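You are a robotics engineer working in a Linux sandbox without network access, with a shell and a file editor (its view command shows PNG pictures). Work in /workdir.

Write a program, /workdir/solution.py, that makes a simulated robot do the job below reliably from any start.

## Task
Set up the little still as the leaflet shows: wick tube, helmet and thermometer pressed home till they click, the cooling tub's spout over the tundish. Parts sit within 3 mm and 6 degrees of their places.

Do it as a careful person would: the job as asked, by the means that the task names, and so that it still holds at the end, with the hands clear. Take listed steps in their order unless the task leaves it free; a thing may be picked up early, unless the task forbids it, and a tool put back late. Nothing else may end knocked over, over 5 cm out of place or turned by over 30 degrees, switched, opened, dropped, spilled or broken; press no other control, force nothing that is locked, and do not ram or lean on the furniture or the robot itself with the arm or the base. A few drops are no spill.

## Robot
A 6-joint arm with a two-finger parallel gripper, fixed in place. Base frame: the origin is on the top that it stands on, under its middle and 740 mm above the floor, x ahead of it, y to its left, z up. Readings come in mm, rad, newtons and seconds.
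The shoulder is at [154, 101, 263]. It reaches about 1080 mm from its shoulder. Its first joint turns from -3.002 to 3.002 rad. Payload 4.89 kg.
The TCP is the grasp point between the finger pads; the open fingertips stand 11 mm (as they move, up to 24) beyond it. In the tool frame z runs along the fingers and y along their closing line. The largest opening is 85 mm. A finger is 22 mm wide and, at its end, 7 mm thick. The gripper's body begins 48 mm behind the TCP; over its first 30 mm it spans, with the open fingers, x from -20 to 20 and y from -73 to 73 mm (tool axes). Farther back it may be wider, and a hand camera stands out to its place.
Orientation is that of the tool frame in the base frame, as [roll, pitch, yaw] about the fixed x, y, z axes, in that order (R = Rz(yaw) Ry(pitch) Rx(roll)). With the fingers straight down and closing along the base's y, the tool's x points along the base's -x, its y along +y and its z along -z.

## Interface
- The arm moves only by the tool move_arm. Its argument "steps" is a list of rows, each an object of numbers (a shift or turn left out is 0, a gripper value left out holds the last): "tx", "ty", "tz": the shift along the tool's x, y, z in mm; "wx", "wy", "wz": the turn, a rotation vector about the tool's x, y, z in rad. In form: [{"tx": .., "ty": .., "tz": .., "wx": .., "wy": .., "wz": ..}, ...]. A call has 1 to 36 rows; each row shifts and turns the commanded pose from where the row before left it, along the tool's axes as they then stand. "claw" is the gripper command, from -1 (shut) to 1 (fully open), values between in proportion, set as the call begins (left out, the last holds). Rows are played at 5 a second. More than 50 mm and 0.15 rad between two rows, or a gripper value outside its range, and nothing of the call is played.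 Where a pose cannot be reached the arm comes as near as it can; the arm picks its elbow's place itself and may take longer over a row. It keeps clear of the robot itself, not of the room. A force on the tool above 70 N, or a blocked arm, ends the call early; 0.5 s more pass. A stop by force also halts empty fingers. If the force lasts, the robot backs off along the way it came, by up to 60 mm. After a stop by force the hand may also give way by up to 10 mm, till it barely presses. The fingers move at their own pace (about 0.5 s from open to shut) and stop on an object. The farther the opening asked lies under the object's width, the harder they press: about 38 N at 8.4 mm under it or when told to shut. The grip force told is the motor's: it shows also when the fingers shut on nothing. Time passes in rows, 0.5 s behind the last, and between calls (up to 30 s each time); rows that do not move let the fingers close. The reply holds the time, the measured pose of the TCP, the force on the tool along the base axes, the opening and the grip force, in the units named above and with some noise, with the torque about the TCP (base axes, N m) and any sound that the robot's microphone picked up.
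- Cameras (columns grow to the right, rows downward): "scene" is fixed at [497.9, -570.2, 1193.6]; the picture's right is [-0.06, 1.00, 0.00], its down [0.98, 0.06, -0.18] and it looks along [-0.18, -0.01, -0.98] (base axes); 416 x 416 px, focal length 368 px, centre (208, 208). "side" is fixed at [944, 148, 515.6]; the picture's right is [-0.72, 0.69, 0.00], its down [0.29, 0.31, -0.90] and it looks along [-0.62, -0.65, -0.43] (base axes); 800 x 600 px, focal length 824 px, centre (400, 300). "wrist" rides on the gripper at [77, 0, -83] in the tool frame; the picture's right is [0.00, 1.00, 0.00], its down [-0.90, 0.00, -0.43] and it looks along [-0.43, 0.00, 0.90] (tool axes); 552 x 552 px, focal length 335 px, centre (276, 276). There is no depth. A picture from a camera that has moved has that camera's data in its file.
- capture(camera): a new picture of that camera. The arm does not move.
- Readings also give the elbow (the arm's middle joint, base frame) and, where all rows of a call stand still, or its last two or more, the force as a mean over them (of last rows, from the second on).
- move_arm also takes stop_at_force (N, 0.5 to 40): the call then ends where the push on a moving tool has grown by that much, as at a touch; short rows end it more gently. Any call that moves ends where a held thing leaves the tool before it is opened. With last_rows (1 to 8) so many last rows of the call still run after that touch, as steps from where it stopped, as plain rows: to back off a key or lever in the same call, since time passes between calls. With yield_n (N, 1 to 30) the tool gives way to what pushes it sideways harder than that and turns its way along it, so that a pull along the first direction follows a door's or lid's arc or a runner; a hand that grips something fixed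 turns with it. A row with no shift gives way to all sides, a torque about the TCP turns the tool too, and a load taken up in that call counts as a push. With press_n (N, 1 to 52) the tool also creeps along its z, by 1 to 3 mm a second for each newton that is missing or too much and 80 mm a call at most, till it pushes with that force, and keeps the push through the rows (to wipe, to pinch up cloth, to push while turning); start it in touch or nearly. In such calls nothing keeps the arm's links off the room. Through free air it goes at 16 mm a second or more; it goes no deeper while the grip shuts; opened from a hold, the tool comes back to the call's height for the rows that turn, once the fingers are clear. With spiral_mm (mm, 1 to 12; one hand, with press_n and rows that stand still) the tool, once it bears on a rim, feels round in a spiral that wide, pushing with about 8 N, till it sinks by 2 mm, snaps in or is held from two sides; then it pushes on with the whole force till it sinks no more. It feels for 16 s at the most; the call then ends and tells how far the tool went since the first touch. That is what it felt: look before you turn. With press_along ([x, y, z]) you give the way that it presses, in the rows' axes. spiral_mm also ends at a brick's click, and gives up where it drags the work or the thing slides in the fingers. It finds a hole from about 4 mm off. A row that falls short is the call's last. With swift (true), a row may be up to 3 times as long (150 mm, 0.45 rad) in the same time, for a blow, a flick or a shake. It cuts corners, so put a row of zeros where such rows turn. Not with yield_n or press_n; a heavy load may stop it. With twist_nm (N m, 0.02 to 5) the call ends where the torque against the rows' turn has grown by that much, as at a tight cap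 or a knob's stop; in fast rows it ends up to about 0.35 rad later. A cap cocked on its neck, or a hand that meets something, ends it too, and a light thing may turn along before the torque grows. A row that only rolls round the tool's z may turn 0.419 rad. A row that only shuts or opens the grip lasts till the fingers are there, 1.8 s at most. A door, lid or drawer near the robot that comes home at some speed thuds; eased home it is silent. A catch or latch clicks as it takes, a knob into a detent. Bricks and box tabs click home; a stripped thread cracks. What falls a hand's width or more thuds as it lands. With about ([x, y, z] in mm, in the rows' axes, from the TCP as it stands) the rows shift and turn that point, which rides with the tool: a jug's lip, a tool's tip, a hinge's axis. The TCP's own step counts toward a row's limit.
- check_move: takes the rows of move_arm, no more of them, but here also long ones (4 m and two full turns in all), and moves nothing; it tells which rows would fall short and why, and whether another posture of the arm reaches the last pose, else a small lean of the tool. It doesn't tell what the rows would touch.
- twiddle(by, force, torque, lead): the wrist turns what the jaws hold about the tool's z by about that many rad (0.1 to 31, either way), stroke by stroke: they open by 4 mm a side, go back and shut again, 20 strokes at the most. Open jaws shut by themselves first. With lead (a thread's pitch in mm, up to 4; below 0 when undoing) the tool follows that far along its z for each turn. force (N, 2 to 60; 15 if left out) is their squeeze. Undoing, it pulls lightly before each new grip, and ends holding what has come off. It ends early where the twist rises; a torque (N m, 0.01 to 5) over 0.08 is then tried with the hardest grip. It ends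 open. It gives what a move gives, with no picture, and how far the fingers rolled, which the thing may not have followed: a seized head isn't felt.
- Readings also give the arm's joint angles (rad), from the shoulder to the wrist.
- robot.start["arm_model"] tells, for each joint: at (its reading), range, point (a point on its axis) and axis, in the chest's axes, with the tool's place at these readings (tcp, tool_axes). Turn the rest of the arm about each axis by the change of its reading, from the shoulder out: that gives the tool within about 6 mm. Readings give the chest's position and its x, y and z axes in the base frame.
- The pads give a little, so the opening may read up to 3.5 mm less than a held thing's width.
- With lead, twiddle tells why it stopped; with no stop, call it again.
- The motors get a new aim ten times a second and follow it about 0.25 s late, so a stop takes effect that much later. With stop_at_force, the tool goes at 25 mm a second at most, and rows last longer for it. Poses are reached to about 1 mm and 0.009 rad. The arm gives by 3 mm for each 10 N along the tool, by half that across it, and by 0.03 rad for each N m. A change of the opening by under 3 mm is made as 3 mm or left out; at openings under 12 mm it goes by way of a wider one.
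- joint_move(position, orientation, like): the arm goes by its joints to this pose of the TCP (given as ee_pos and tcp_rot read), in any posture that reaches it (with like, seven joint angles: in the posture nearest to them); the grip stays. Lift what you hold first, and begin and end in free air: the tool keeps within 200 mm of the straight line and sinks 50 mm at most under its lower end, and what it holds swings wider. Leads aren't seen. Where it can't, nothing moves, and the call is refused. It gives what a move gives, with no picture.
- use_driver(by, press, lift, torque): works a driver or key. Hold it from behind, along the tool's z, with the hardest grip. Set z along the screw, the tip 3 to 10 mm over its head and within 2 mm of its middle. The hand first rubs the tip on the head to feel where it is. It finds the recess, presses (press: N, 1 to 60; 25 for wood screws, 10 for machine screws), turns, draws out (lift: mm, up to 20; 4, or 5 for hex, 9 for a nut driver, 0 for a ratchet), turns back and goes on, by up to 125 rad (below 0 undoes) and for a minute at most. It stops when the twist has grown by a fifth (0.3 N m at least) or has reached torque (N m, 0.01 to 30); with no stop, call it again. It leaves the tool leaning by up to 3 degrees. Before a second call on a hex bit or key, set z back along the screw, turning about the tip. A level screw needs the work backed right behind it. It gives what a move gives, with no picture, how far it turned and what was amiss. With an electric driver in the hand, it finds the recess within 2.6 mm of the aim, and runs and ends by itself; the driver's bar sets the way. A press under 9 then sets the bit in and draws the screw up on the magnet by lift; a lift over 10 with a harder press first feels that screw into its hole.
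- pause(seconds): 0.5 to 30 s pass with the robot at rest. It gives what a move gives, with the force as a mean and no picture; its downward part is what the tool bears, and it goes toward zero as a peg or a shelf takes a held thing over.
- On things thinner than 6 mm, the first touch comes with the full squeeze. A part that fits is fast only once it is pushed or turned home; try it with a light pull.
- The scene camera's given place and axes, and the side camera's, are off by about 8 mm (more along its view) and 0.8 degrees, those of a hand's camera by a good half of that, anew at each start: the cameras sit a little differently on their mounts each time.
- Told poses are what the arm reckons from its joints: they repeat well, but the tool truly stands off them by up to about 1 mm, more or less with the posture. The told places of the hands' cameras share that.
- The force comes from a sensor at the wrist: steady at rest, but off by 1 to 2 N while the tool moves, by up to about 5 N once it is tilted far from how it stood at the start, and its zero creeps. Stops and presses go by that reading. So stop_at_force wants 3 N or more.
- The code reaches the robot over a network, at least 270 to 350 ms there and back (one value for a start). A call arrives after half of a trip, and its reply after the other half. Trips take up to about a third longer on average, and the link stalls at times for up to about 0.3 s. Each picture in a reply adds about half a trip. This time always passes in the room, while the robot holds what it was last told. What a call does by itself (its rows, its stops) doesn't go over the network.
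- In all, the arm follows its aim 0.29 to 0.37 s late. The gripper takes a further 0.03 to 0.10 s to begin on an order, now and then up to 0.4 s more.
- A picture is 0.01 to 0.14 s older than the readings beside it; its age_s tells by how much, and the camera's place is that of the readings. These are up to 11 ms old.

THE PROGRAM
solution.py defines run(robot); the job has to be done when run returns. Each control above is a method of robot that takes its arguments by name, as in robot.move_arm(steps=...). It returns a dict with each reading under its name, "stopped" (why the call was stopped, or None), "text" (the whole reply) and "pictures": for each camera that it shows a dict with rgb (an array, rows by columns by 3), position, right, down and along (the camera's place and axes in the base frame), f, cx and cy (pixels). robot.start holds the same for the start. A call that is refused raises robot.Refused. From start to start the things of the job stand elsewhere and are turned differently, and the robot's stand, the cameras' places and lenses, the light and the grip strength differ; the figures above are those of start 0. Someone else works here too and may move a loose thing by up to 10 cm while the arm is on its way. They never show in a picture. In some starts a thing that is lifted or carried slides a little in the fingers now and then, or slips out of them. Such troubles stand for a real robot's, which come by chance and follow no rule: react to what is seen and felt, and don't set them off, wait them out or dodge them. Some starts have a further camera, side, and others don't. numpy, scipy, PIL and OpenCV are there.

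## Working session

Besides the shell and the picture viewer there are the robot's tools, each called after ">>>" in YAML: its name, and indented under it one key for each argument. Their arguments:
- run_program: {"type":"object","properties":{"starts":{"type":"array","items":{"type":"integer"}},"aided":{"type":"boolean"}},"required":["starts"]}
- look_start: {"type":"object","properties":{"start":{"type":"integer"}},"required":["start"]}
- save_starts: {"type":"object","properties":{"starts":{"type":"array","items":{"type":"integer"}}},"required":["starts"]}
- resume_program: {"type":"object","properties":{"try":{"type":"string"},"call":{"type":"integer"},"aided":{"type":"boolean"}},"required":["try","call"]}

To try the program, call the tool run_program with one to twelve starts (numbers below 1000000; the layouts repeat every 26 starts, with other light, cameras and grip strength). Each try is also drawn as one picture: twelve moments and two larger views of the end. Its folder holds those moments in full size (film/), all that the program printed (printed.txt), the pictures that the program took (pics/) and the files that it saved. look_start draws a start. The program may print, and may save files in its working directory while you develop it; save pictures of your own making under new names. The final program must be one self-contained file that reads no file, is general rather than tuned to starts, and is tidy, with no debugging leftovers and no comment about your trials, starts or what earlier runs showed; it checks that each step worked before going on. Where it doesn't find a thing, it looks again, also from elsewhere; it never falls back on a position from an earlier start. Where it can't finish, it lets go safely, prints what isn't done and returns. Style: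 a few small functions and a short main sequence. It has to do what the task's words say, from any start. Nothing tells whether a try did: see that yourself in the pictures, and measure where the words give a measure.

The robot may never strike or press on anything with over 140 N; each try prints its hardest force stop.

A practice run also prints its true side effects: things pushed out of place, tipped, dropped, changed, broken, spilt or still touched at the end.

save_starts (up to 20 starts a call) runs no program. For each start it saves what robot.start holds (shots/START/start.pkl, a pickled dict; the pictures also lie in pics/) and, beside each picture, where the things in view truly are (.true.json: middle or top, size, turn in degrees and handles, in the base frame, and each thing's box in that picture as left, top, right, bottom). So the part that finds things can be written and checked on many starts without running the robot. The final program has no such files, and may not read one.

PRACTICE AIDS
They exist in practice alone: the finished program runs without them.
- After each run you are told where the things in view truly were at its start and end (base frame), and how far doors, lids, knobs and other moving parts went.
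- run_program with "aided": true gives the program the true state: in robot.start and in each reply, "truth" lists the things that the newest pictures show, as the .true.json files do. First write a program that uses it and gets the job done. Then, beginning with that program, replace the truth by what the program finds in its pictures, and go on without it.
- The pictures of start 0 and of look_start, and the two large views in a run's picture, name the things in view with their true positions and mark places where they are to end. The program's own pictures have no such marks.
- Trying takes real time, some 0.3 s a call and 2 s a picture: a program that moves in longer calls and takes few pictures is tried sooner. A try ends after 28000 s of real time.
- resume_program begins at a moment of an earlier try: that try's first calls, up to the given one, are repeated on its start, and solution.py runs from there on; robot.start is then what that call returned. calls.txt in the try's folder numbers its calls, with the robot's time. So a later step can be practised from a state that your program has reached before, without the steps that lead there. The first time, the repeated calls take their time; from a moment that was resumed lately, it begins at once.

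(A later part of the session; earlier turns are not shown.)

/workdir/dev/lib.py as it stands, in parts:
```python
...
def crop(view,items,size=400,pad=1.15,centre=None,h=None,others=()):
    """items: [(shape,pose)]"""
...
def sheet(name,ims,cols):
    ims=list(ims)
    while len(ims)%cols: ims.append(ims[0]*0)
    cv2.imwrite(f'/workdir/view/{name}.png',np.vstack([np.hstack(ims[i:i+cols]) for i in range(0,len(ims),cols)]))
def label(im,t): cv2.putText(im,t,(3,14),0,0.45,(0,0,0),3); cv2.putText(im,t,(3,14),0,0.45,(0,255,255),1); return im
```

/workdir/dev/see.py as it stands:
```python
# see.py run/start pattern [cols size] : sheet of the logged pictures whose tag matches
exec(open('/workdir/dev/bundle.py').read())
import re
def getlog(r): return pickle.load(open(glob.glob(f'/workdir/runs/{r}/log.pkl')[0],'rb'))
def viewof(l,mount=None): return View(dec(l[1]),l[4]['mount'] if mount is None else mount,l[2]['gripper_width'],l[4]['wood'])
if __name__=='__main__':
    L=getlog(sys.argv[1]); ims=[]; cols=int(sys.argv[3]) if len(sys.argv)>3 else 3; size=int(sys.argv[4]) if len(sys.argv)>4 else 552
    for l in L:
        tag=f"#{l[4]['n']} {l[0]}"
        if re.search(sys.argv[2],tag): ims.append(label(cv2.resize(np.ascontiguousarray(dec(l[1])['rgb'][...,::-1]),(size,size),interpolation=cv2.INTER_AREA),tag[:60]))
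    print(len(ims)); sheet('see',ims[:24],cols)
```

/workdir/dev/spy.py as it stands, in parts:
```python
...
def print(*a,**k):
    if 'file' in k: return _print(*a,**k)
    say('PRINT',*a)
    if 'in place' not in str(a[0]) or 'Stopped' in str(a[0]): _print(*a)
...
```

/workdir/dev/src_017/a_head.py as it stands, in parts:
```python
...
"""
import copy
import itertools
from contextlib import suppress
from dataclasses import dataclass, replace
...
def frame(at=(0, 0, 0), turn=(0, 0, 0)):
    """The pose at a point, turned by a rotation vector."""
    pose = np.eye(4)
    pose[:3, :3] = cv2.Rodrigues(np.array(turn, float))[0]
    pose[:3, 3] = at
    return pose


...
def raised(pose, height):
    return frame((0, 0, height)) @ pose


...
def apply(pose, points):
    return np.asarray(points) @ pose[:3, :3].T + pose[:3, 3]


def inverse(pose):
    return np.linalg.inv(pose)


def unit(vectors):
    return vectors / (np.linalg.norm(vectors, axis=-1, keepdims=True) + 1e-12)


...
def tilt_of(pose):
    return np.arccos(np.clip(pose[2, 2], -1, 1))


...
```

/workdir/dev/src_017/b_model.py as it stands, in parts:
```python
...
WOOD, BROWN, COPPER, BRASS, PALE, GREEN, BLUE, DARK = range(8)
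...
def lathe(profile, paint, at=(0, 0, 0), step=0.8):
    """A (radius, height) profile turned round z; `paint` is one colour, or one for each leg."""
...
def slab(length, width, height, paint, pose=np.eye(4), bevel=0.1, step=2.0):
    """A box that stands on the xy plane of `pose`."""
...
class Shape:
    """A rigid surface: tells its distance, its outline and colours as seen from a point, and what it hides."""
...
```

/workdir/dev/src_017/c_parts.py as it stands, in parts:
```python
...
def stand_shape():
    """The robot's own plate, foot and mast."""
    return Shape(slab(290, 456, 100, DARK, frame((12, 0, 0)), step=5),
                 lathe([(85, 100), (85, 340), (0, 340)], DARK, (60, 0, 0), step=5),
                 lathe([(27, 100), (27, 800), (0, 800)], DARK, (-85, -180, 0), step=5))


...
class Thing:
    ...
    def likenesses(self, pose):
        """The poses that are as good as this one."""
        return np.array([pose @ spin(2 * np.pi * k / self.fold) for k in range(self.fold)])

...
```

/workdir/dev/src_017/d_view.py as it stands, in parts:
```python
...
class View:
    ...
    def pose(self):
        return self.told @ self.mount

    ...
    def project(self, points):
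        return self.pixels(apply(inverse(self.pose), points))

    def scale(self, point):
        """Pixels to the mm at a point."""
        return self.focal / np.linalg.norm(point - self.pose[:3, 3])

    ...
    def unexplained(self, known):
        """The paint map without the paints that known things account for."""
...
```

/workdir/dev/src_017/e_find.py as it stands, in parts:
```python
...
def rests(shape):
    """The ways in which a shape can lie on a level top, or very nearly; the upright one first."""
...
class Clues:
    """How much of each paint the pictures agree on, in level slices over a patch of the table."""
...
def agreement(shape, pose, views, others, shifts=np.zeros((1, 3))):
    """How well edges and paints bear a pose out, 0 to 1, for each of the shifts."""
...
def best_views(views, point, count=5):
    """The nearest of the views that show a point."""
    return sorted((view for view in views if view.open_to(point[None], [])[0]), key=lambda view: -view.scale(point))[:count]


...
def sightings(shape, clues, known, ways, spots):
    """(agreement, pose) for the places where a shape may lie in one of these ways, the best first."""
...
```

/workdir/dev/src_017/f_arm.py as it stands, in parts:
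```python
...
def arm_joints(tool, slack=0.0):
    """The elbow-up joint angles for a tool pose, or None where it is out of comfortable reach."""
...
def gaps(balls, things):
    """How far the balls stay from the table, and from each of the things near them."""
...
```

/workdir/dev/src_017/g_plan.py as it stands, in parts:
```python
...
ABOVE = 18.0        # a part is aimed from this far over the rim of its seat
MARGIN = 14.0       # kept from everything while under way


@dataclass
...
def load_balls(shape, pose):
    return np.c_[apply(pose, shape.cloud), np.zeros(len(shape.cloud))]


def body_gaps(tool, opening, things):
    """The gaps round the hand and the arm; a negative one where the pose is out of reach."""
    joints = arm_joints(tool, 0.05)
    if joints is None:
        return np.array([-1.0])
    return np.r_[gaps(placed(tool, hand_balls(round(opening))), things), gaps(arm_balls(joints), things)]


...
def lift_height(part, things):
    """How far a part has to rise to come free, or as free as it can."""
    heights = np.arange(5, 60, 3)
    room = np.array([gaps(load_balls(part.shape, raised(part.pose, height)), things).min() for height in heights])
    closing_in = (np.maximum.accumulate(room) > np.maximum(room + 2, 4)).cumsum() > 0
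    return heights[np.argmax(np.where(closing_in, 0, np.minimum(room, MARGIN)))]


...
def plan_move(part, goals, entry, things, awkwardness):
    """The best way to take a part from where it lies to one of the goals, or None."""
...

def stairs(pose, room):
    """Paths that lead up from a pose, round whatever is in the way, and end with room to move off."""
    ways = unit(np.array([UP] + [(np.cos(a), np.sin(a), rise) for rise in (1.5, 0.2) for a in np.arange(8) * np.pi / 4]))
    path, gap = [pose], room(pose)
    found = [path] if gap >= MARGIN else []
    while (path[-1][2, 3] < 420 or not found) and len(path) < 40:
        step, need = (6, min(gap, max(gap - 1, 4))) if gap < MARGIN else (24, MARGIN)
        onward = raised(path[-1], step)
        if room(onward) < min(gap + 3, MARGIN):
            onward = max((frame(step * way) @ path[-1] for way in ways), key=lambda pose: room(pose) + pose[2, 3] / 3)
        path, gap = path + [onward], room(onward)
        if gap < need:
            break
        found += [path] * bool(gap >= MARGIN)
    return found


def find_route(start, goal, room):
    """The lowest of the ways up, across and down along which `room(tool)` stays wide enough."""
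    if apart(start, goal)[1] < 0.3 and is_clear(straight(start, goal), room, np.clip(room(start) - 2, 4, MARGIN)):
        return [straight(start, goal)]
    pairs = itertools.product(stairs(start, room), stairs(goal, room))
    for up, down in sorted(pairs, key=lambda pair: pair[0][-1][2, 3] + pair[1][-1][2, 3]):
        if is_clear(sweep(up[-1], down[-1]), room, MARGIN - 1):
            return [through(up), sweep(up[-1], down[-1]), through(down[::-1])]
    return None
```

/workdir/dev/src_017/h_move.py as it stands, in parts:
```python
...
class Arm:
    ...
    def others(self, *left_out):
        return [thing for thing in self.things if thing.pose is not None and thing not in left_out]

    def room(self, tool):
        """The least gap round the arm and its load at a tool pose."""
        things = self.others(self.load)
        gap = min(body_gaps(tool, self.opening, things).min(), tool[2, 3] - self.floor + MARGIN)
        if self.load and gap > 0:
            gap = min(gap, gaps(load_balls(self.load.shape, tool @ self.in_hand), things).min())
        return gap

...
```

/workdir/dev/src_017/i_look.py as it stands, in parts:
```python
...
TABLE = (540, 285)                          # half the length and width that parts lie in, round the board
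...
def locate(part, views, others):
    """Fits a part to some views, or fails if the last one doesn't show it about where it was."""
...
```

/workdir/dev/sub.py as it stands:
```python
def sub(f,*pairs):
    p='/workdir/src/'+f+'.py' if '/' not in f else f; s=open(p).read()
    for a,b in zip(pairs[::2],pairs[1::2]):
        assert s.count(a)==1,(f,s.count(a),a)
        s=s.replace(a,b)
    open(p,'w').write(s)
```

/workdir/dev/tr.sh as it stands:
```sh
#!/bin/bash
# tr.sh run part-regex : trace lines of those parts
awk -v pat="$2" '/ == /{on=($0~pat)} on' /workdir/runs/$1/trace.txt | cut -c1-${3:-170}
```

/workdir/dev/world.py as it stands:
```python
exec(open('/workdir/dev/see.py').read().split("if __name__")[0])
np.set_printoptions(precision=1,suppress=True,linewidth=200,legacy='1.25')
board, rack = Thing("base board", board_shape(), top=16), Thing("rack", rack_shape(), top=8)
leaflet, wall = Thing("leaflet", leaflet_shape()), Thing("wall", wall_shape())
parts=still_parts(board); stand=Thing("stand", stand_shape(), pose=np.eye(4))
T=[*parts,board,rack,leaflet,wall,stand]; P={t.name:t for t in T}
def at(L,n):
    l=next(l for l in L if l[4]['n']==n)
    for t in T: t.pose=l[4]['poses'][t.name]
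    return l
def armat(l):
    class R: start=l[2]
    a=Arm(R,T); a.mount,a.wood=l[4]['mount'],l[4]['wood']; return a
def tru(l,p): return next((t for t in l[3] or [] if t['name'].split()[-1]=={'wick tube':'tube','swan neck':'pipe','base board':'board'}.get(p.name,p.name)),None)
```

View /workdir/view/see.png

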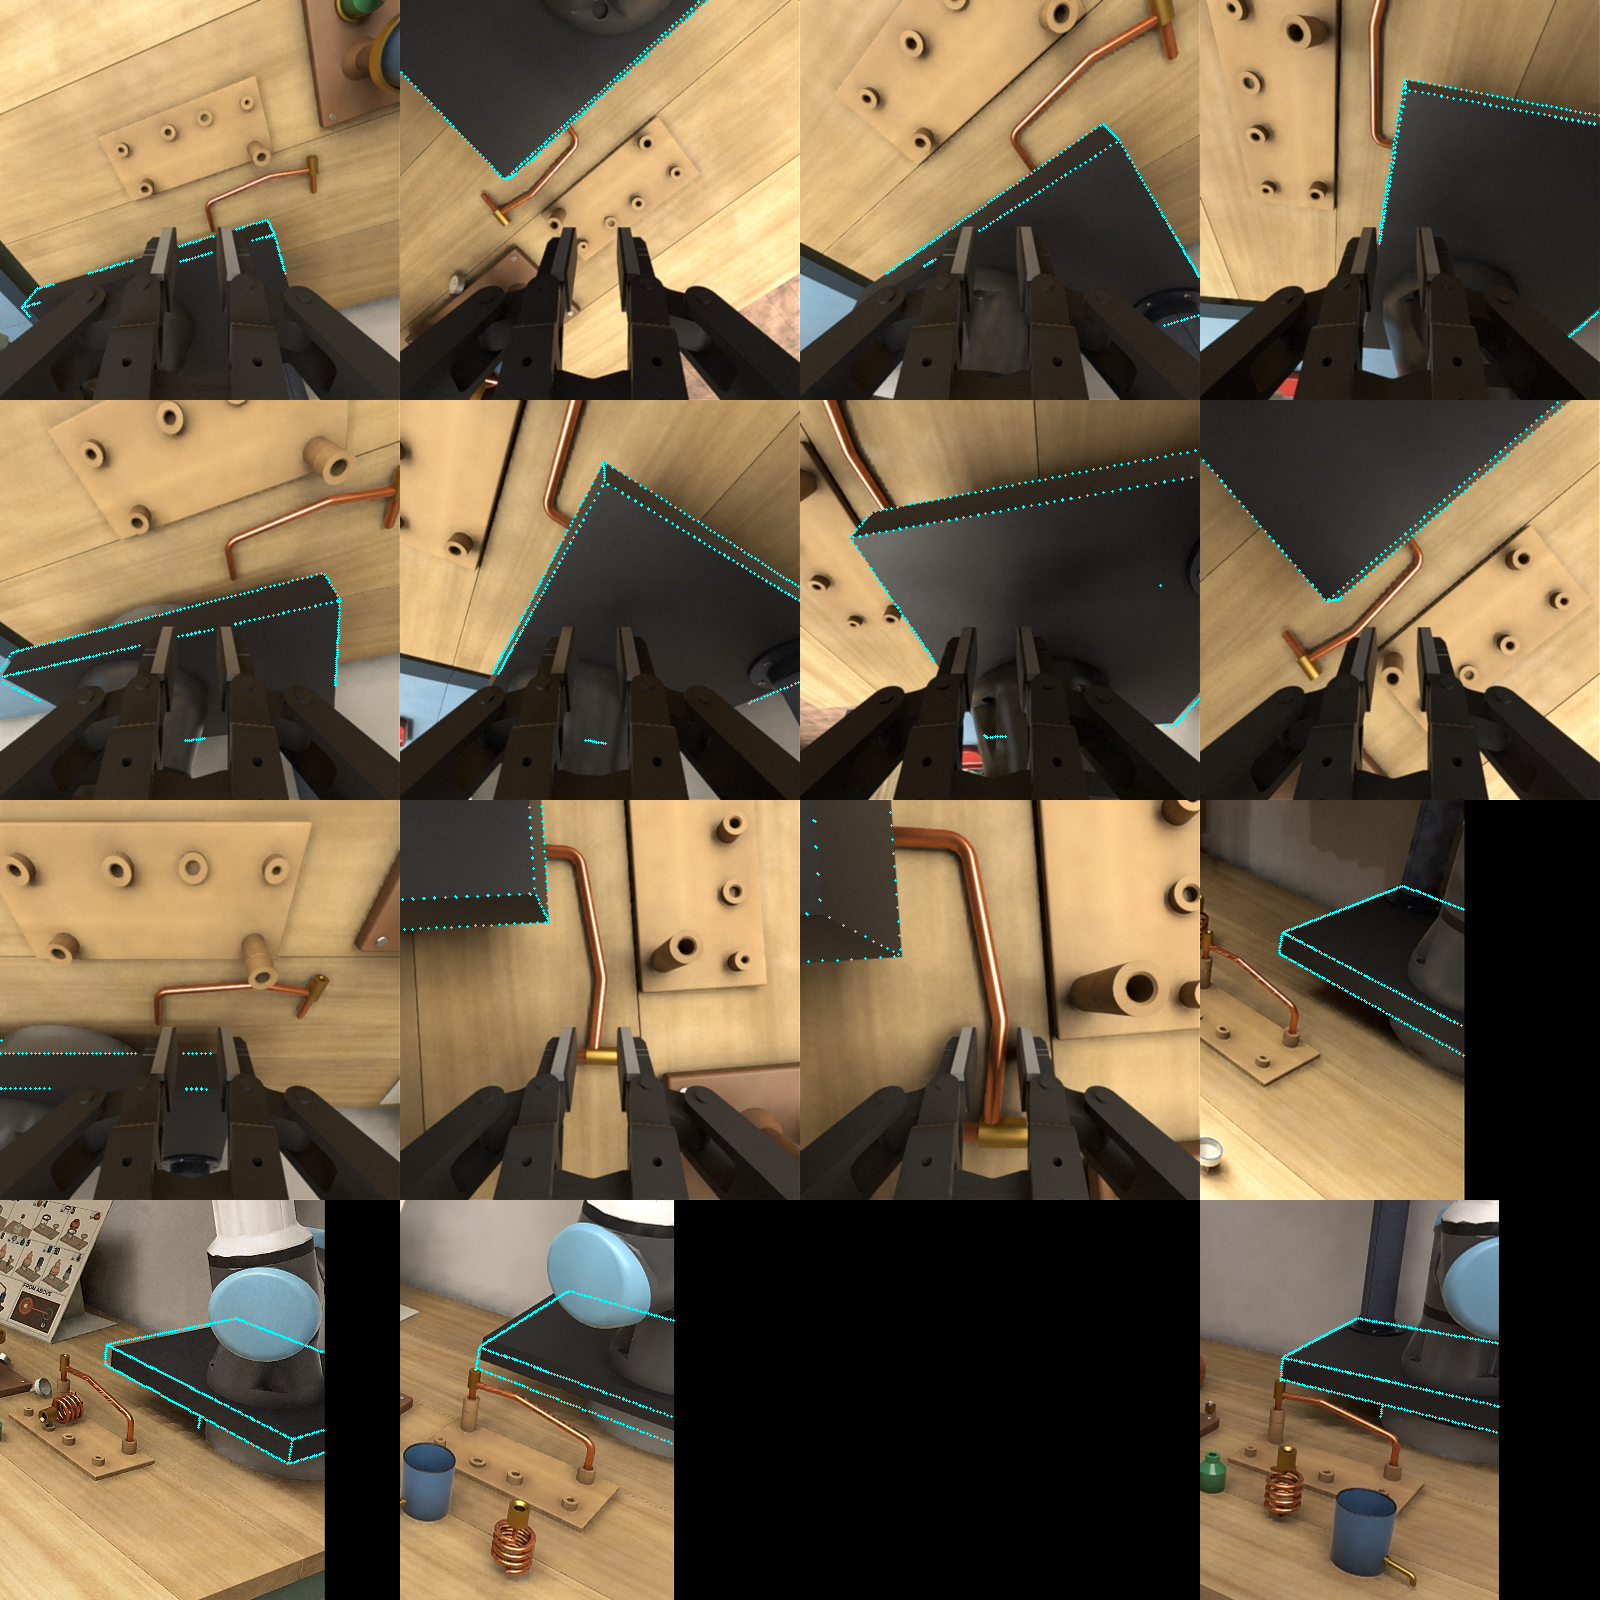

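```bash
cd /workdir && export OMP_NUM_THREADS=1 OPENBLAS_NUM_THREADS=1 && python - <<'E'
exec(open('dev/sub.py').read())
sub('c_parts','''    return Shape(slab(290, 456, 100, DARK, frame((12, 0, 0)), step=5),
''','''    return Shape(slab(280, 359, 38, DARK, frame((13, -39, 66)), step=5),
                 lathe([(135, 0), (135, 66)], DARK, step=5),
''')
E
dev/tr.sh 017_start8 "worm" 200 | head -40
cat > /tmp/t.py <<'E'
exec(open('/workdir/dev/world.py').read())
L=getlog('017_start8')
for n,name,lift in ((415,'worm',8),(559,'swan neck',14)):
    l=at(L,min((l[4]['n'] for l in L),key=lambda k:abs(k-n))); arm=armat(l); p=P[name]
    arm.opening=l[2]['gripper_width']; arm.load=p; arm.in_hand=inverse(arm.tool)@p.pose
    print(name,l[4]['n'],l[0],'lift',lift_height(p,arm.others(p)))
    for h in range(0,70,6):
        t=raised(arm.tool,h); th=arm.others(p)
        print(h,round(arm.room(t),1),[(o.name,round(min(body_gaps(t,arm.opening,[o]).min(),99),1),round(gaps(load_balls(p.shape,t@arm.in_hand),[o])[1:].min(initial=99),1)) for o in th if min(body_gaps(t,arm.opening,[o])[1:].min(initial=99),gaps(load_balls(p.shape,t@arm.in_hand),[o])[1:].min(initial=99))<14])
    st=stairs(raised(arm.tool,lift),arm.room); print(len(st), st and np.array([q[:3,3] for q in st[0]]))
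E
python /tmp/t.py
```

```text
#393 == worm 849.7
#398   locate 0.45 moved [0.7 0.  0.2] err [-0.   0.1  0.6] tilt 89.8/90
#398   study 
#398   plan_move cost 10.5 w 20.4 lift 8 lean 45/45 at [ 302.8 -182.9   42.3]
#403   locate 0.46 moved [-0.4 -0.   0. ] err [-0.5  0.2  0.6] tilt 89.8/90
#409   locate 0.54 moved [-0.  -0.1 -0.1] err [-0.5  0.   0.5] tilt 89.9/90
#415   locate 0.58 moved [-0.2 -0.4  0. ] err [-0.7 -0.2  0.5] tilt 89.9/90
#416   take width 20.4 F [ 1.1 -0.9 -0.6]
#416   put TROUBLE there is no free way
#416 PRINT worm: there is no free way
#420   set_down 
#420   let_go 
#426   locate 0.46 moved [-0.2  0.2  0.1] err [ 0.2 -0.1  0.1] tilt 90.2/90
#426   study 
#426   plan_move cost 12.2 w 20.4 lift 8 lean 31/60 at [ 298.5 -184.9   44.3] 9s
#430   locate 0.42 moved [-0.3  0.   0. ] err [-0.1 -0.   0.1] tilt 90.2/90
#436   locate 0.39 moved [ 0.2  0.1 -0.3] err [0.1 0.1 0.1] tilt 89.8/90
#442   locate 0.40 moved [-0.   0.1  0. ] err [ 0.  -0.6 -0.9] tilt 89.8/90
#443   take width 19.6 F [ 0.5 -1.2 -0.7]
#449   check_hold 0.28 d [-0.1  0.   0. ] [0. 0. 0.] err [1.6 0.4 0.8] tilt 0.5/3
#449   sighted tub [-0.1 -0.1] + [-0.2 -0. ]
#455    MOVE worm:lower<seat<put ['press_n'] wrist_force: [1.3, 0.2, 12.2] | gripper_width: 19.6
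#456    MOVE worm:lower<seat<put ['press_n', 'spiral_mm'] wrist_force: [1.7, -0.8, 1.9] | gripper_width: 19.6 | the tool went since the first touch: [1.3, 0.0, -8.8] | stopped in row 8: it sank and be
#456   lower True [ 1.4 -0.3  1.4] F [0.3 0.6 1.8]
#458   press clicked False sank [ 0.8  0.1 -0.5] calls 2 F [-0.6  3.1 14.9]
#466   misfit 0.23 score 0.43 d [-0.  -0.7 -0.3] err [-0.3 -0.1 -0.3] tilt 0.2/0
#466   sighted worm [0. 0.] + [ 0.1 -0. ]
#466 PRINT worm: in place
worm 415 worm:take lift 8
0 0.0 [('swan neck', 18.8, 12.0), ('rack', 6.0, 0.0)]
6 4.9 [('swan neck', 24.8, 10.6), ('rack', 12.0, 4.9)]
12 4.9 [('swan neck', 25.0, 10.4), ('rack', 18.0, 4.9)]
18 4.9 [('swan neck', 25.0, 10.4), ('rack', 24.0, 4.9)]
24 4.6 [('swan neck', 25.0, 4.6), ('rack', 25.0, 4.9)]
30 0.3 [('swan neck', 25.0, 0.3), ('rack', 25.0, 5.1)]
36 0.0 [('swan neck', 25.0, 0.0), ('rack', 25.0, 5.5)]
42 0.1 [('swan neck', 25.0, 0.1), ('rack', 25.0, 8.0)]
48 0.1 [('swan neck', 25.0, 0.1), ('rack', 25.0, 11.0)]
54 0.0 [('swan neck', 25.0, 0.0)]
60 0.2 [('swan neck', 25.0, 0.2)]
66 0.0 [('swan neck', 25.0, 0.0)]
18 [[ 302.7 -183.2   50.2]
 [ 302.7 -179.9   55.2]
 [ 302.7 -174.    56.4]
 [ 306.9 -169.8   57.5]]
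swan neck 559 swan neck:take lift 26
0 -9.2 [('rack', 1.5, 18.1), ('stand', 1.5, 25.0)]
6 -3.2 []
12 2.8 []
18 8.8 []
24 14.8 []
30 20.8 []
36 25.0 []
42 24.7 []
48 18.8 []
54 13.2 [('stand', 25.0, 13.2)]
60 7.2 [('stand', 25.0, 7.2)]
66 1.2 [('stand', 25.0, 1.2)]
2 [[ 176.1 -263.3   41.2]
 [ 176.1 -263.3   47.2]
 [ 176.1 -263.3   53.2]]
```

```bash
cd /workdir && export OMP_NUM_THREADS=1 OPENBLAS_NUM_THREADS=1 && cat > /tmp/t.py <<'E'
exec(open('/workdir/dev/world.py').read())
L=getlog('017_start8')
l=at(L,398); arm=armat(l); at(L,403); p=P['worm']
pl=plan_move(p,p.likenesses(p.home),p.entry,arm.others(p),arm.awkwardness); print(pl.cost,pl.pick[:3,3],pl.drop[:3,3])
l=at(L,415); arm=armat(l); locate(p,[viewof(l)],arm.others(p))
arm.opening=l[2]['gripper_width']; arm.load=p; arm.in_hand=inverse(arm.tool)@p.pose
for t in (raised(arm.tool,8),raised(pl.drop,p.entry+ABOVE)):
    st=stairs(t,arm.room); print(arm.room(t),len(st),arm_joints(t), st and np.array([[*q[:3,3],arm.room(q)] for q in st[-1]])[:8])
print(find_route(raised(arm.tool,8),raised(pl.drop,p.entry+ABOVE),arm.room))
for k,r in enumerate(rests(P['swan neck'].shape)): print(k,np.degrees(tilt_of(r)),r[2,:3].round(2),apply(r,P['swan neck'].shape.centroid))
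for q in parts: print(q.name,[round(np.degrees(tilt_of(r))) for r in rests(q.shape)])
E
python /tmp/t.py
```

```text
10.522062376158441 [ 302.8 -182.9   42.3] [ 302.8 -367.   184.5]
4.576857089996338 1 [-0.7  0.5  2.3  2.2  2.1 -0.7] [[ 302.7 -183.2   50.2    4.6]
 [ 302.7 -179.9   55.2    7.8]
 [ 302.7 -174.    56.4   13.6]
 [ 306.9 -169.8   57.5   13.6]
 [ 311.  -165.7   58.7   14.3]]
24.425608692803184 8 [-0.9  0.2  1.9  1.8  2.3  2.1] [[ 302.8 -367.   267.5   24.4]
 [ 302.8 -367.   291.5   25. ]
 [ 302.8 -367.   315.5   25. ]
 [ 302.8 -367.   339.5   25. ]
 [ 302.8 -367.   363.5   25. ]
 [ 302.8 -367.   387.5   25. ]
 [ 302.8 -367.   411.5   25. ]
 [ 302.8 -367.   435.5   25. ]]
None
0 0.0 [0. 0. 1.] [-8.7 -0.  59.1]
1 168.00000000000003 [-0.2  0.  -1. ] [11.6 -0.  16.6]
2 166.0 [-0.2  0.1 -1. ] [10.9 -4.3 16.5]
3 156.0 [-0.2  0.3 -0.9] [10.  -7.5 16. ]
4 88.0 [-0.  1.  0.] [14.8 -8.7  7.3]
5 21.999999999999996 [0.2 0.3 0.9] [ 9.6 -7.5 40.2]
6 84.0 [0.5 0.9 0.1] [15.2 -7.5 41.7]
7 84.0 [0.9 0.5 0.1] [15.5 -4.3 67.1]
8 84.0 [1.  0.  0.1] [15.6 -0.  76.4]
9 84.0 [ 0.9 -0.5  0.1] [15.5  4.3 67.1]
10 21.999999999999996 [ 0.2 -0.3  0.9] [ 9.6  7.5 40.2]
11 84.0 [ 0.5 -0.9  0.1] [15.2  7.5 41.7]
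12 88.0 [ 0. -1.  0.] [14.8  8.7  7.3]
13 156.0 [-0.2 -0.3 -0.9] [10.   7.5 16. ]
14 166.0 [-0.2 -0.1 -1. ] [10.9  4.3 16.5]
burner [0, 90, 138, 180]
wick tube [0, 50, 90, 140, 180]
trivet [0, 84, 180, 90, 180, 84, 180, 68, 180, 84, 180, 90, 180, 84, 180, 68, 180, 84, 180, 90, 180, 84, 180, 68, 180]
boiler [0, 70, 96, 120, 180]
sieve [0, 120, 180]
helmet [0, 68, 82, 102, 116, 180]
flask [0, 90, 180]
tundish [0, 62, 180]
tub [0, 122, 180, 114, 180, 94, 180, 90, 180, 90, 180, 90, 180, 90, 180, 90, 180, 90, 180, 90, 180, 94, 180, 114, 180]
worm [0, 34, 90, 180, 90, 180, 48, 90, 180, 90, 180, 46, 90, 180, 44, 90, 180, 44, 90, 180, 42, 90, 180, 40, 90, 180, 38, 90, 180, 36, 90, 180, 36, 90, 180]
swan neck [0, 168, 166, 156, 88, 22, 84, 84, 84, 84, 22, 84, 88, 156, 166]
thermometer [0, 48, 90, 180]
```

```bash
cd /workdir && export OMP_NUM_THREADS=1 OPENBLAS_NUM_THREADS=1 && python - <<'E'
exec(open('dev/sub.py').read())
s=open('src/g_plan.py').read()
a=s.index('def stairs('); b=s.index('def find_route(')
sub('g_plan',s[a:b],'''def stairs(pose, room):
    """Paths that lead up from a pose, round whatever is in the way, and end with room to move off."""
    moves = np.array([move for move in itertools.product((-1, 0, 1), (-1, 0, 1), (0, 1)) if any(move)])
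    queue, seen, highest = [(0, 0, -np.inf, [(0, 0, 0)])], {}, []
    while queue and len(seen) < 1200 and not (highest and highest[-1][2] + pose[2, 3] > OVER_ALL):
        _, cost, need, path = heapq.heappop(queue)
        if path[-1] in seen:
            continue
        gap = seen[path[-1]] = room(frame(path[-1]) @ pose)
        if gap >= MARGIN and (not highest or path[-1][2] > highest[-1][2]):
            highest = path
        if gap >= need:
            step, need = (6, min(gap - 0.2, 4)) if gap < MARGIN else (18, MARGIN)
            for move in step * moves:
                onward = cost + np.linalg.norm(move) * (1 + 8 * np.exp(-max(gap, 0) / 4))
                heapq.heappush(queue, (onward - 3 * (path[-1][2] + move[2]), onward, need, path + [tuple(path[-1] + move)]))
    poses = [frame(shift) @ pose for shift in highest]
    return [poses[:k + 1] for k, shift in enumerate(highest) if seen[shift] >= MARGIN]


''',"MARGIN = 14.0       # kept from everything while under way\n","MARGIN = 14.0       # kept from everything while under way\nOVER_ALL = 420.0    # at this height the tool and its load clear everything on the table\n")
sub('a_head','import copy\n','import copy\nimport heapq\n')
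E
cat > /tmp/t2.py <<'E'
exec(open('/tmp/t.py').read().split("for k,r in")[0])
t0=time.time(); [arm.room(arm.tool) for k in range(50)]; print((time.time()-t0)/50)
t0=time.time(); stairs(raised(arm.tool,8),arm.room); print(time.time()-t0)
def drop(shape,r,cone):
    d=-r[2,:3]; a=unit(np.cross(d,(1,2,3))); b=np.cross(d,a)
    D=np.array([d*np.cos(c)+np.sin(c)*(a*np.cos(t)+b*np.sin(t)) for c in np.radians(np.arange(0,cone+1,2)) for t in np.arange(24)*np.pi/12])
    h=((shape.hull-shape.centroid)@D.T).max(0); return h[0]-h.min()
for q in parts: print(q.name,[(round(np.degrees(tilt_of(r))),round(drop(q.shape,r,10),1),round(drop(q.shape,r,24),1)) for r in rests(q.shape)][:17])
E
python /tmp/t2.py
```

```text
10.522062376158441 [ 302.8 -182.9   42.3] [ 302.8 -367.   184.5]
4.576857089996338 19 [-0.7  0.5  2.3  2.2  2.1 -0.7] [[ 302.7 -183.2   50.2    4.6]
 [ 302.7 -177.2   56.2   10.4]
 [ 308.7 -177.2   62.2    9.1]
 [ 314.7 -177.2   68.2    7.9]
 [ 320.7 -177.2   74.2    9.9]
 [ 320.7 -177.2   80.2    8.7]
 [ 326.7 -177.2   86.2    7.8]
 [ 326.7 -177.2   92.2    5. ]]
24.425608692803184 10 [-0.9  0.2  1.9  1.8  2.3  2.1] [[ 302.8 -367.   267.5   24.4]
 [ 302.8 -367.   285.5   25. ]
 [ 302.8 -367.   303.5   25. ]
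 [ 302.8 -367.   321.5   25. ]
 [ 302.8 -367.   339.5   25. ]
 [ 302.8 -367.   357.5   25. ]
 [ 302.8 -367.   375.5   25. ]
 [ 302.8 -367.   393.5   25. ]]
[<function through.<locals>.<lambda> at 0x7fc364531800>, <function sweep.<locals>.<lambda> at 0x7fc364531c60>, <function through.<locals>.<lambda> at 0x7fc364531760>]
0.00309389591217041
0.14647459983825684
burner [(0, 0.0, 0.0), (90, 0.0, 0.0), (138, 0.2, 0.2), (180, 0.0, 0.0)]
wick tube [(0, 0.0, 0.0), (50, 0.0, 0.0), (90, 0.0, 0.0), (140, 0.0, 0.0), (180, 0.0, 0.0)]
trivet [(0, 0.0, 0.0), (84, 0.6, 1.5), (180, 0.0, 0.0), (90, 0.1, 0.4), (180, 0.0, 0.0), (84, 0.9, 2.6), (180, 0.0, 0.0), (68, 0.0, 0.0), (180, 0.0, 0.0), (84, 0.9, 2.6), (180, 0.0, 0.0), (90, 0.1, 0.3), (180, 0.0, 0.0), (84, 0.7, 1.7), (180, 0.0, 0.0), (68, 0.0, 0.0), (180, 0.0, 0.0)]
boiler [(0, 0.0, 0.0), (70, 0.7, 3.0), (96, 1.1, 4.4), (120, 0.1, 0.1), (180, 0.0, 0.0)]
sieve [(0, 0.0, 0.0), (120, 0.1, 0.1), (180, 0.0, 0.0)]
helmet [(0, 0.0, 0.0), (68, 0.6, 1.7), (82, 0.6, 2.0), (102, 0.5, 0.9), (116, 0.0, 0.0), (180, 0.0, 0.0)]
flask [(0, 0.0, 0.0), (90, 0.0, 0.0), (180, 0.0, 0.0)]
tundish [(0, 0.0, 0.9), (62, 0.0, 0.0), (180, 0.0, 0.0)]
tub [(0, 0.0, 0.0), (122, 0.3, 0.9), (180, 0.0, 0.0), (114, 2.2, 5.2), (180, 0.0, 0.0), (94, 2.5, 2.5), (180, 0.0, 0.0), (90, 0.0, 0.0), (180, 0.0, 0.0), (90, 0.0, 0.0), (180, 0.0, 0.0), (90, 0.0, 0.0), (180, 0.0, 0.0), (90, 0.0, 0.0), (180, 0.0, 0.0), (90, 0.0, 0.0), (180, 0.0, 0.0)]
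worm [(0, 0.5, 3.2), (34, 0.7, 3.5), (90, 0.1, 0.3), (180, 0.0, 0.0), (90, 0.0, 0.1), (180, 0.0, 0.0), (48, 0.9, 3.5), (90, 0.2, 0.4), (180, 0.0, 0.0), (90, 0.1, 0.3), (180, 0.0, 0.0), (46, 0.9, 3.6), (90, 0.2, 0.5), (180, 0.0, 0.0), (44, 0.8, 3.4), (90, 0.1, 0.3), (180, 0.0, 0.0)]
swan neck [(0, 15.8, 19.6), (168, 0.1, 0.1), (166, 0.1, 0.1), (156, 0.0, 0.0), (88, 0.9, 0.9), (22, 1.1, 3.6), (84, 11.0, 27.4), (84, 6.7, 18.7), (84, 1.0, 5.6), (84, 6.7, 18.6), (22, 1.0, 4.2), (84, 11.0, 27.6), (88, 1.0, 1.0), (156, 0.0, 0.0), (166, 0.2, 0.2)]
thermometer [(0, 0.1, 1.1), (48, 0.1, 0.1), (90, 0.0, 0.0), (180, 0.0, 0.0)]
```

```bash
cd /workdir && export OMP_NUM_THREADS=1 OPENBLAS_NUM_THREADS=1 && python - <<'E'
exec(open('dev/sub.py').read())
sub('g_plan','(1 + 8 * np.exp(-max(gap, 0) / 4))','(1 + 20 * np.exp(-max(gap, 0) / 4))','onward - 3 * (path','onward - 2 * (path')
E
dev/tr.sh 017_start40 "worm" 200 | head -24; dev/tr.sh 017_start29 "worm" 200 | head -40
cat > /tmp/t.py <<'E'
exec(open('/workdir/dev/world.py').read())
ims=[]; p=P['worm']
for r in ('017_start8','017_start40','017_start29','017_start4','017_start45','017_start23'):
    L=getlog(r); k=[i for i,l in enumerate(L) if l[0]=='worm:take'][:2]
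    for i in (k[0]-1,k[0],k[1]):
        if i<k[0] and 'worm' not in L[i][0]: continue
        at(L,L[k[1]+1][4]['n']); v=viewof(L[i]); ims.append(label(crop(v,[(p.shape,p.pose)],400),f"{r} {L[i][4]['n']} {agreement(p.shape,p.pose,[v],[])[0]:.2f}"))
sheet('see',ims[:16],4)
E
python /tmp/t.py
```

```text
#551 == worm 1367.5
#570   survey 9
#570   identify found [] missing ['worm'] 10s
#577   identify found [] missing ['worm']
#585   identify found [] missing ['worm']
#591   identify found [] missing ['worm']
#598   identify found [] missing ['worm']
#609   identify found [] missing ['worm']
#624   survey 6
#624   identify found [] missing ['worm']
#631   identify found [] missing ['worm']
#637   identify found [] missing ['worm']
#644   identify found [] missing ['worm']
#669   survey 10
#669   identify found [] missing ['worm'] 10s
#676   identify found [('worm', 0.47)] missing []
#676   search  75s
#680   locate 0.42 moved [-0.2 -0.1 -0.3] err [-1.5 -0.6  0.4] tilt 90.0/90
#680   study  76s
#680   plan_move cost 23.4 w 20.4 lift 17 lean 15/90 at [346.3  30.4  38.9] 40s
#684   locate 0.37 moved [ 0.3 -0.1  0. ] err [-1.2 -0.7  0.4] tilt 90.0/90
#690   locate 0.39 moved [ 0.5 -0.2 -0.3] err [-0.7 -0.8  0.4] tilt 89.5/90
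#696   locate 0.29 moved [ 0.3 -0.6  0. ] err [-0.5 -0.7  0.4] tilt 89.5/90
#697   take width 19.6 F [0.4 0.2 0. ]
#381 == worm 819.5
#387   locate 0.37 moved [-0.9  1.1 -0.1] err [ 0.4 -1.4 -2. ] tilt 35.4/30
#387   study 
#387   plan_move cost 8.0 w 20.4 lift 35 lean 17/30 at [ 212.7 -367.5   80.2]
#391   locate 0.29 moved [-0.3 -0.2  0. ] err [ 0.3 -1.5 -2. ] tilt 35.4/30
#397   locate TROUBLE it is not where it was
#397   take TROUBLE it is not where it was
#397 PRINT worm: it is not where it was
#398   let_go 
#402   locate 0.25 moved [ 0.5  0.6 -0.4] err [ 0.8 -1.6 -1.9] tilt 34.4/30
#402   study 
#402   plan_move cost 9.3 w 20.4 lift 35 lean 13/45 at [ 218.2 -371.4   76.1]
#405   locate 0.32 moved [ 1.6 -1.4  0. ] err [ 2.7 -2.8 -1.9] tilt 34.4/30
#411   locate 0.28 moved [-1.8  0.8 -0.2] err [ 1.7 -1.9 -1.9] tilt 34.0/30
#417   locate 0.24 moved [-0.9 -0.1  0. ] err [ 0.9 -1.9 -1.9] tilt 34.0/30
#418   take width 20.4 F [-0.6  0.1 -1.6]
#421   check_hold 0.26 d [-4.2 -0.   4.3] [0.  0.1 0. ] err [-0.1 -0.4 -9.2] tilt 0.2/4
#421   sighted tub [0.  0.1] + [-0.1  0.3]
#427   lower TROUBLE there is nothing where its seat should be
#427   put TROUBLE there is nothing where its seat should be
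#427 PRINT worm: there is nothing where its seat should be
#433   set_down 
#433   let_go 
#437   locate TROUBLE it is not where it was
#443   identify found [] missing ['worm'] 9s
#450   identify found [('worm', 0.33)] missing []
#450   search  14s
#456   locate 0.27 moved [-0.1  0.2 -0.1] err [ 0.4 -2.  -0.8] tilt 33.0/30
#456   study  17s
#456   plan_move cost 12.5 w 20.4 lift 35 lean 8/30 at [ 217.2 -368.2   82.8] 10s
#459   locate 0.29 moved [-0.5  0.4  0. ] err [ 0.1 -1.6 -0.8] tilt 33.0/30
#465   locate 0.31 moved [-0.1 -0.2 -0.1] err [ 0.4 -1.7 -0.8] tilt 33.0/30
#471   locate 0.29 moved [ 0.  -0.2  0. ] err [ 1.3 -1.9 -1.8] tilt 33.0/30
#472   take width 20.4 F [-0.8  0.5 -2. ]
#477   check_hold 0.35 d [ 5.9 -0.   2.9] [0.  4.9 0. ] err [-1.  -2.  -1.1] tilt 5.2/4
#477   sighted tub [ 0.1 -0.2] + [-0.2  0.4]
#483   lower True [-0.4 -0.8 -1.2] F [-1.   0.2  1.9]
#485   press clicked False sank [ 0.2 -0.1 -0.1] calls 2 F [-1.1  2.  11. ]
#493   misfit 0.51 score 0.35 d [-0.1 -0.4  0.8] err [-1.5 -2.4  0.8] tilt 2.1/0
#493   sighted worm [0. 0.] + [ 0.1 -0. ]
```

View /workdir/view/see.png

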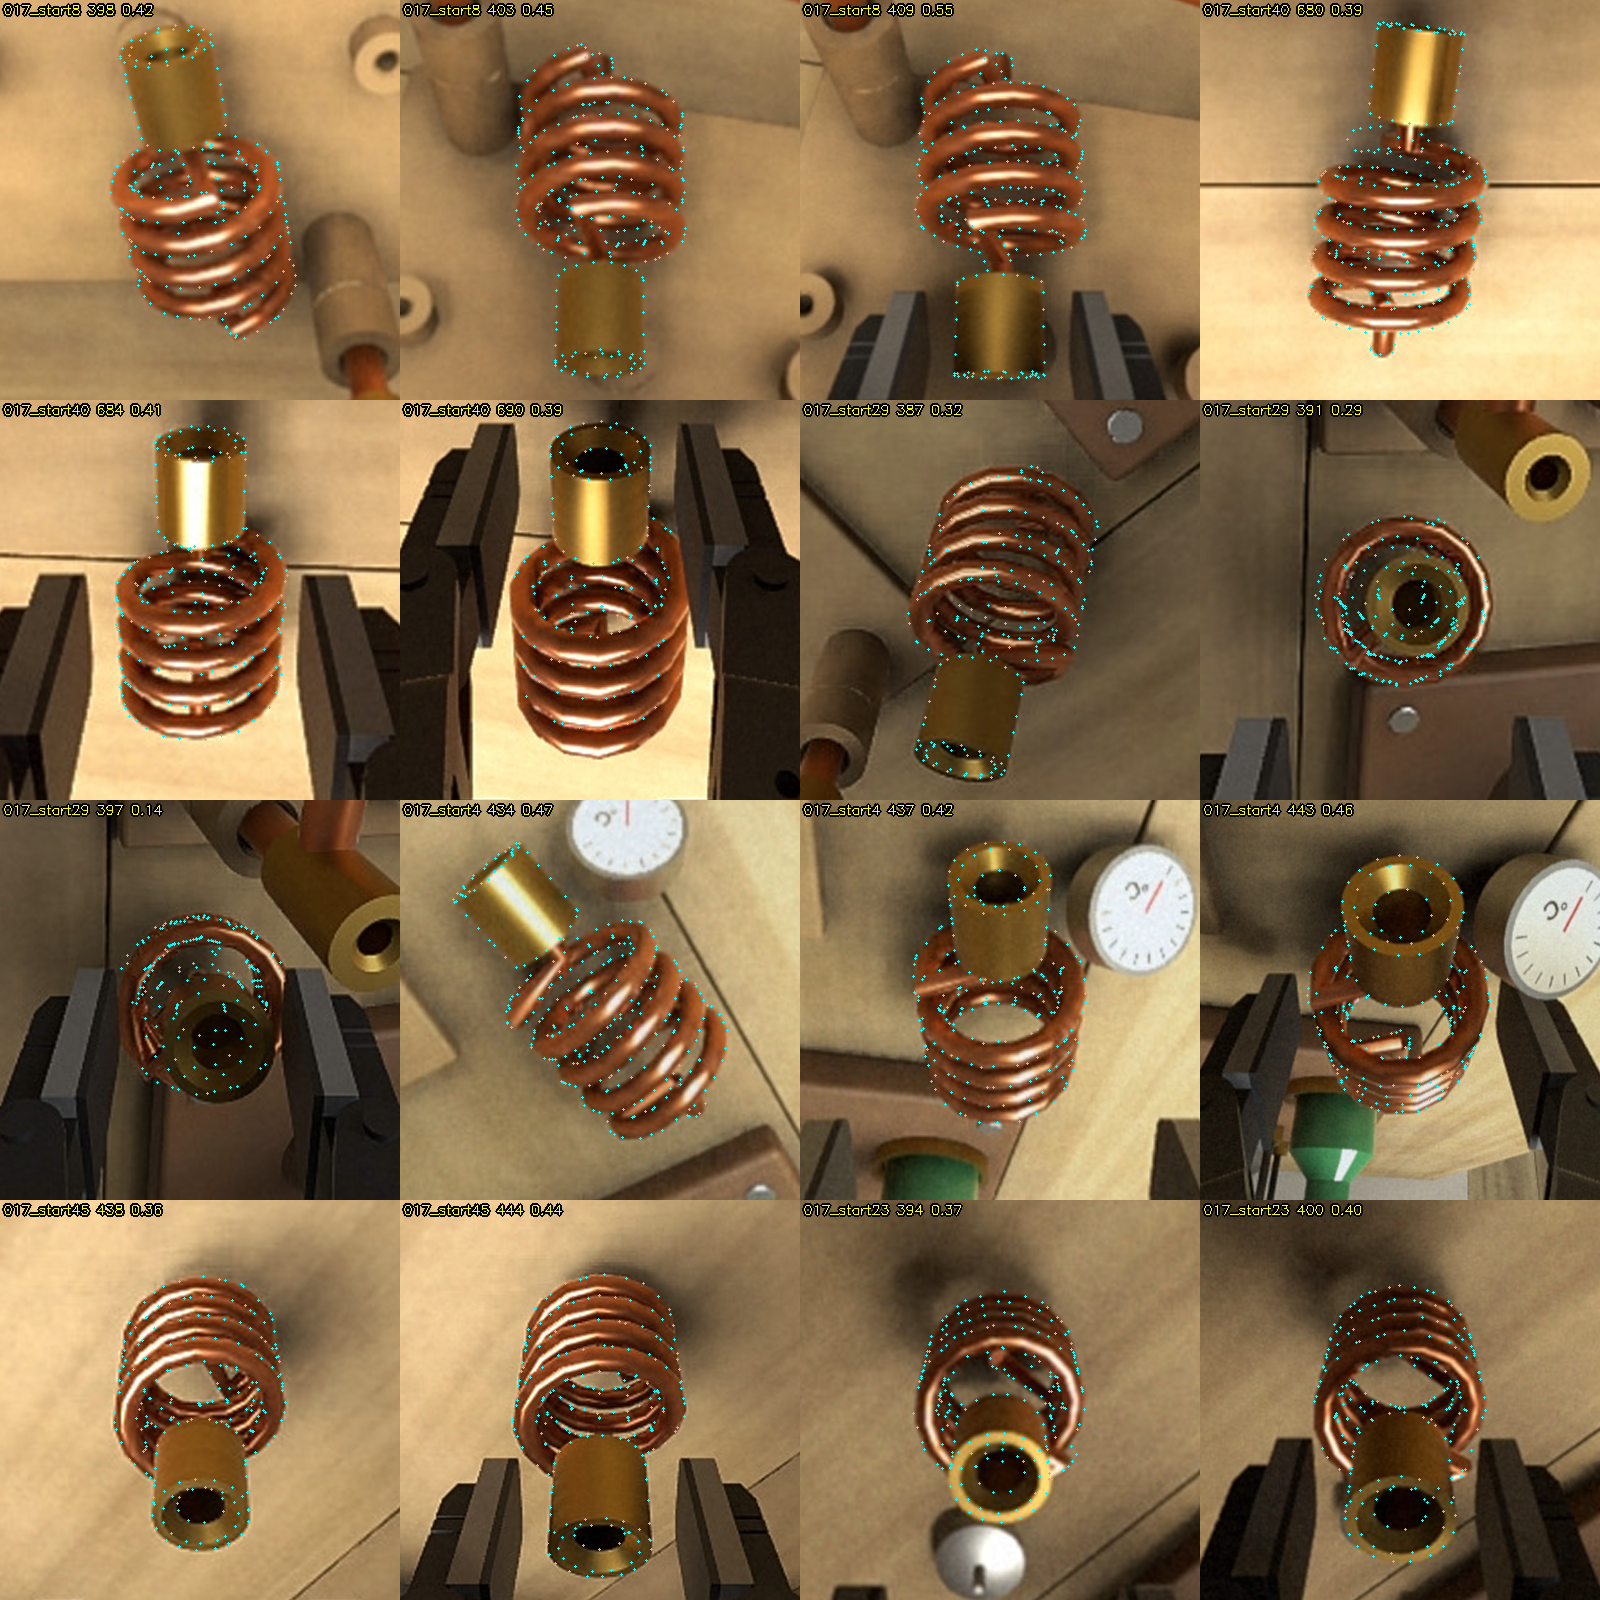

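```bash
cd /workdir && export OMP_NUM_THREADS=1 OPENBLAS_NUM_THREADS=1 && cat > /tmp/t.py <<'E'
exec(open('/workdir/dev/world.py').read())
L=getlog('017_start40'); p=P['worm']; at(L,690); true=p.pose.copy(); at(L,123); known=[t for t in T if t.pose is not None and t is not p]
V=[viewof(l,L[-1][4]['mount']) for l in L if 4<l[4]['n']<=35 and 'leaflet' not in l[0]]
print(apply(inverse(board.pose),apply(true,p.shape.middle)))
bv=best_views(V,apply(true,p.shape.middle)); print([round(agreement(p.shape,true,[v],known)[0],2) for v in bv])
ims=[]
for v in bv[:4]:
    ims.append(crop(v,[(p.shape,true)],300,pad=2)); c=v.project(apply(true,p.shape.middle)); h=p.shape.reach*v.scale(apply(true,p.shape.middle))*2
    pal=np.array([(200,180,120),(110,70,40),(220,80,20),(220,200,0),(230,230,230),(0,200,0),(0,0,220),(20,20,20)]); w=copy.copy(v); w.rgb=(v.unexplained(known)@pal).astype(np.uint8); ims.append(crop(w,[],300,centre=c,h=h))
sheet('see',ims,4)
C=Clues(V,board.pose,TABLE,3,known)
for ways in (rests(p.shape)[:1],rests(p.shape)[1:]):
    print([(round(s,2),apply(q,p.shape.middle).round(),round(np.degrees(tilt_of(q)))) for s,q in sightings(p.shape,C,known,ways,10)][:8])
E
python /tmp/t.py
```

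```text
[428.7 -81.3  20.4]
[0.41, 0.37, 0.36]
[(0.12, array([  71., -602.,   42.]), 0), (0.11, array([389.,  20.,  42.]), 0), (0.08, array([  73., -598.,   42.]), 0), (0.07, array([ 104., -698.,   42.]), 0), (0.07, array([  86., -706.,   42.]), 0), (0.07, array([  69., -605.,   42.]), 0), (0.07, array([389.,  20.,  42.]), 0), (0.07, array([ 354., -313.,   58.]), 0)]
[(0.26, array([382.,  22.,  21.]), 90), (0.25, array([382.,  21.,  21.]), 90), (0.25, array([383.,  21.,  21.]), 90), (0.08, array([ 376., -328.,   37.]), 90), (0.08, array([ 113., -688.,   42.]), 180), (0.08, array([ 113., -688.,   42.]), 180), (0.08, array([ 113., -688.,   42.]), 180), (0.08, array([  64., -605.,   34.]), 38)]
```

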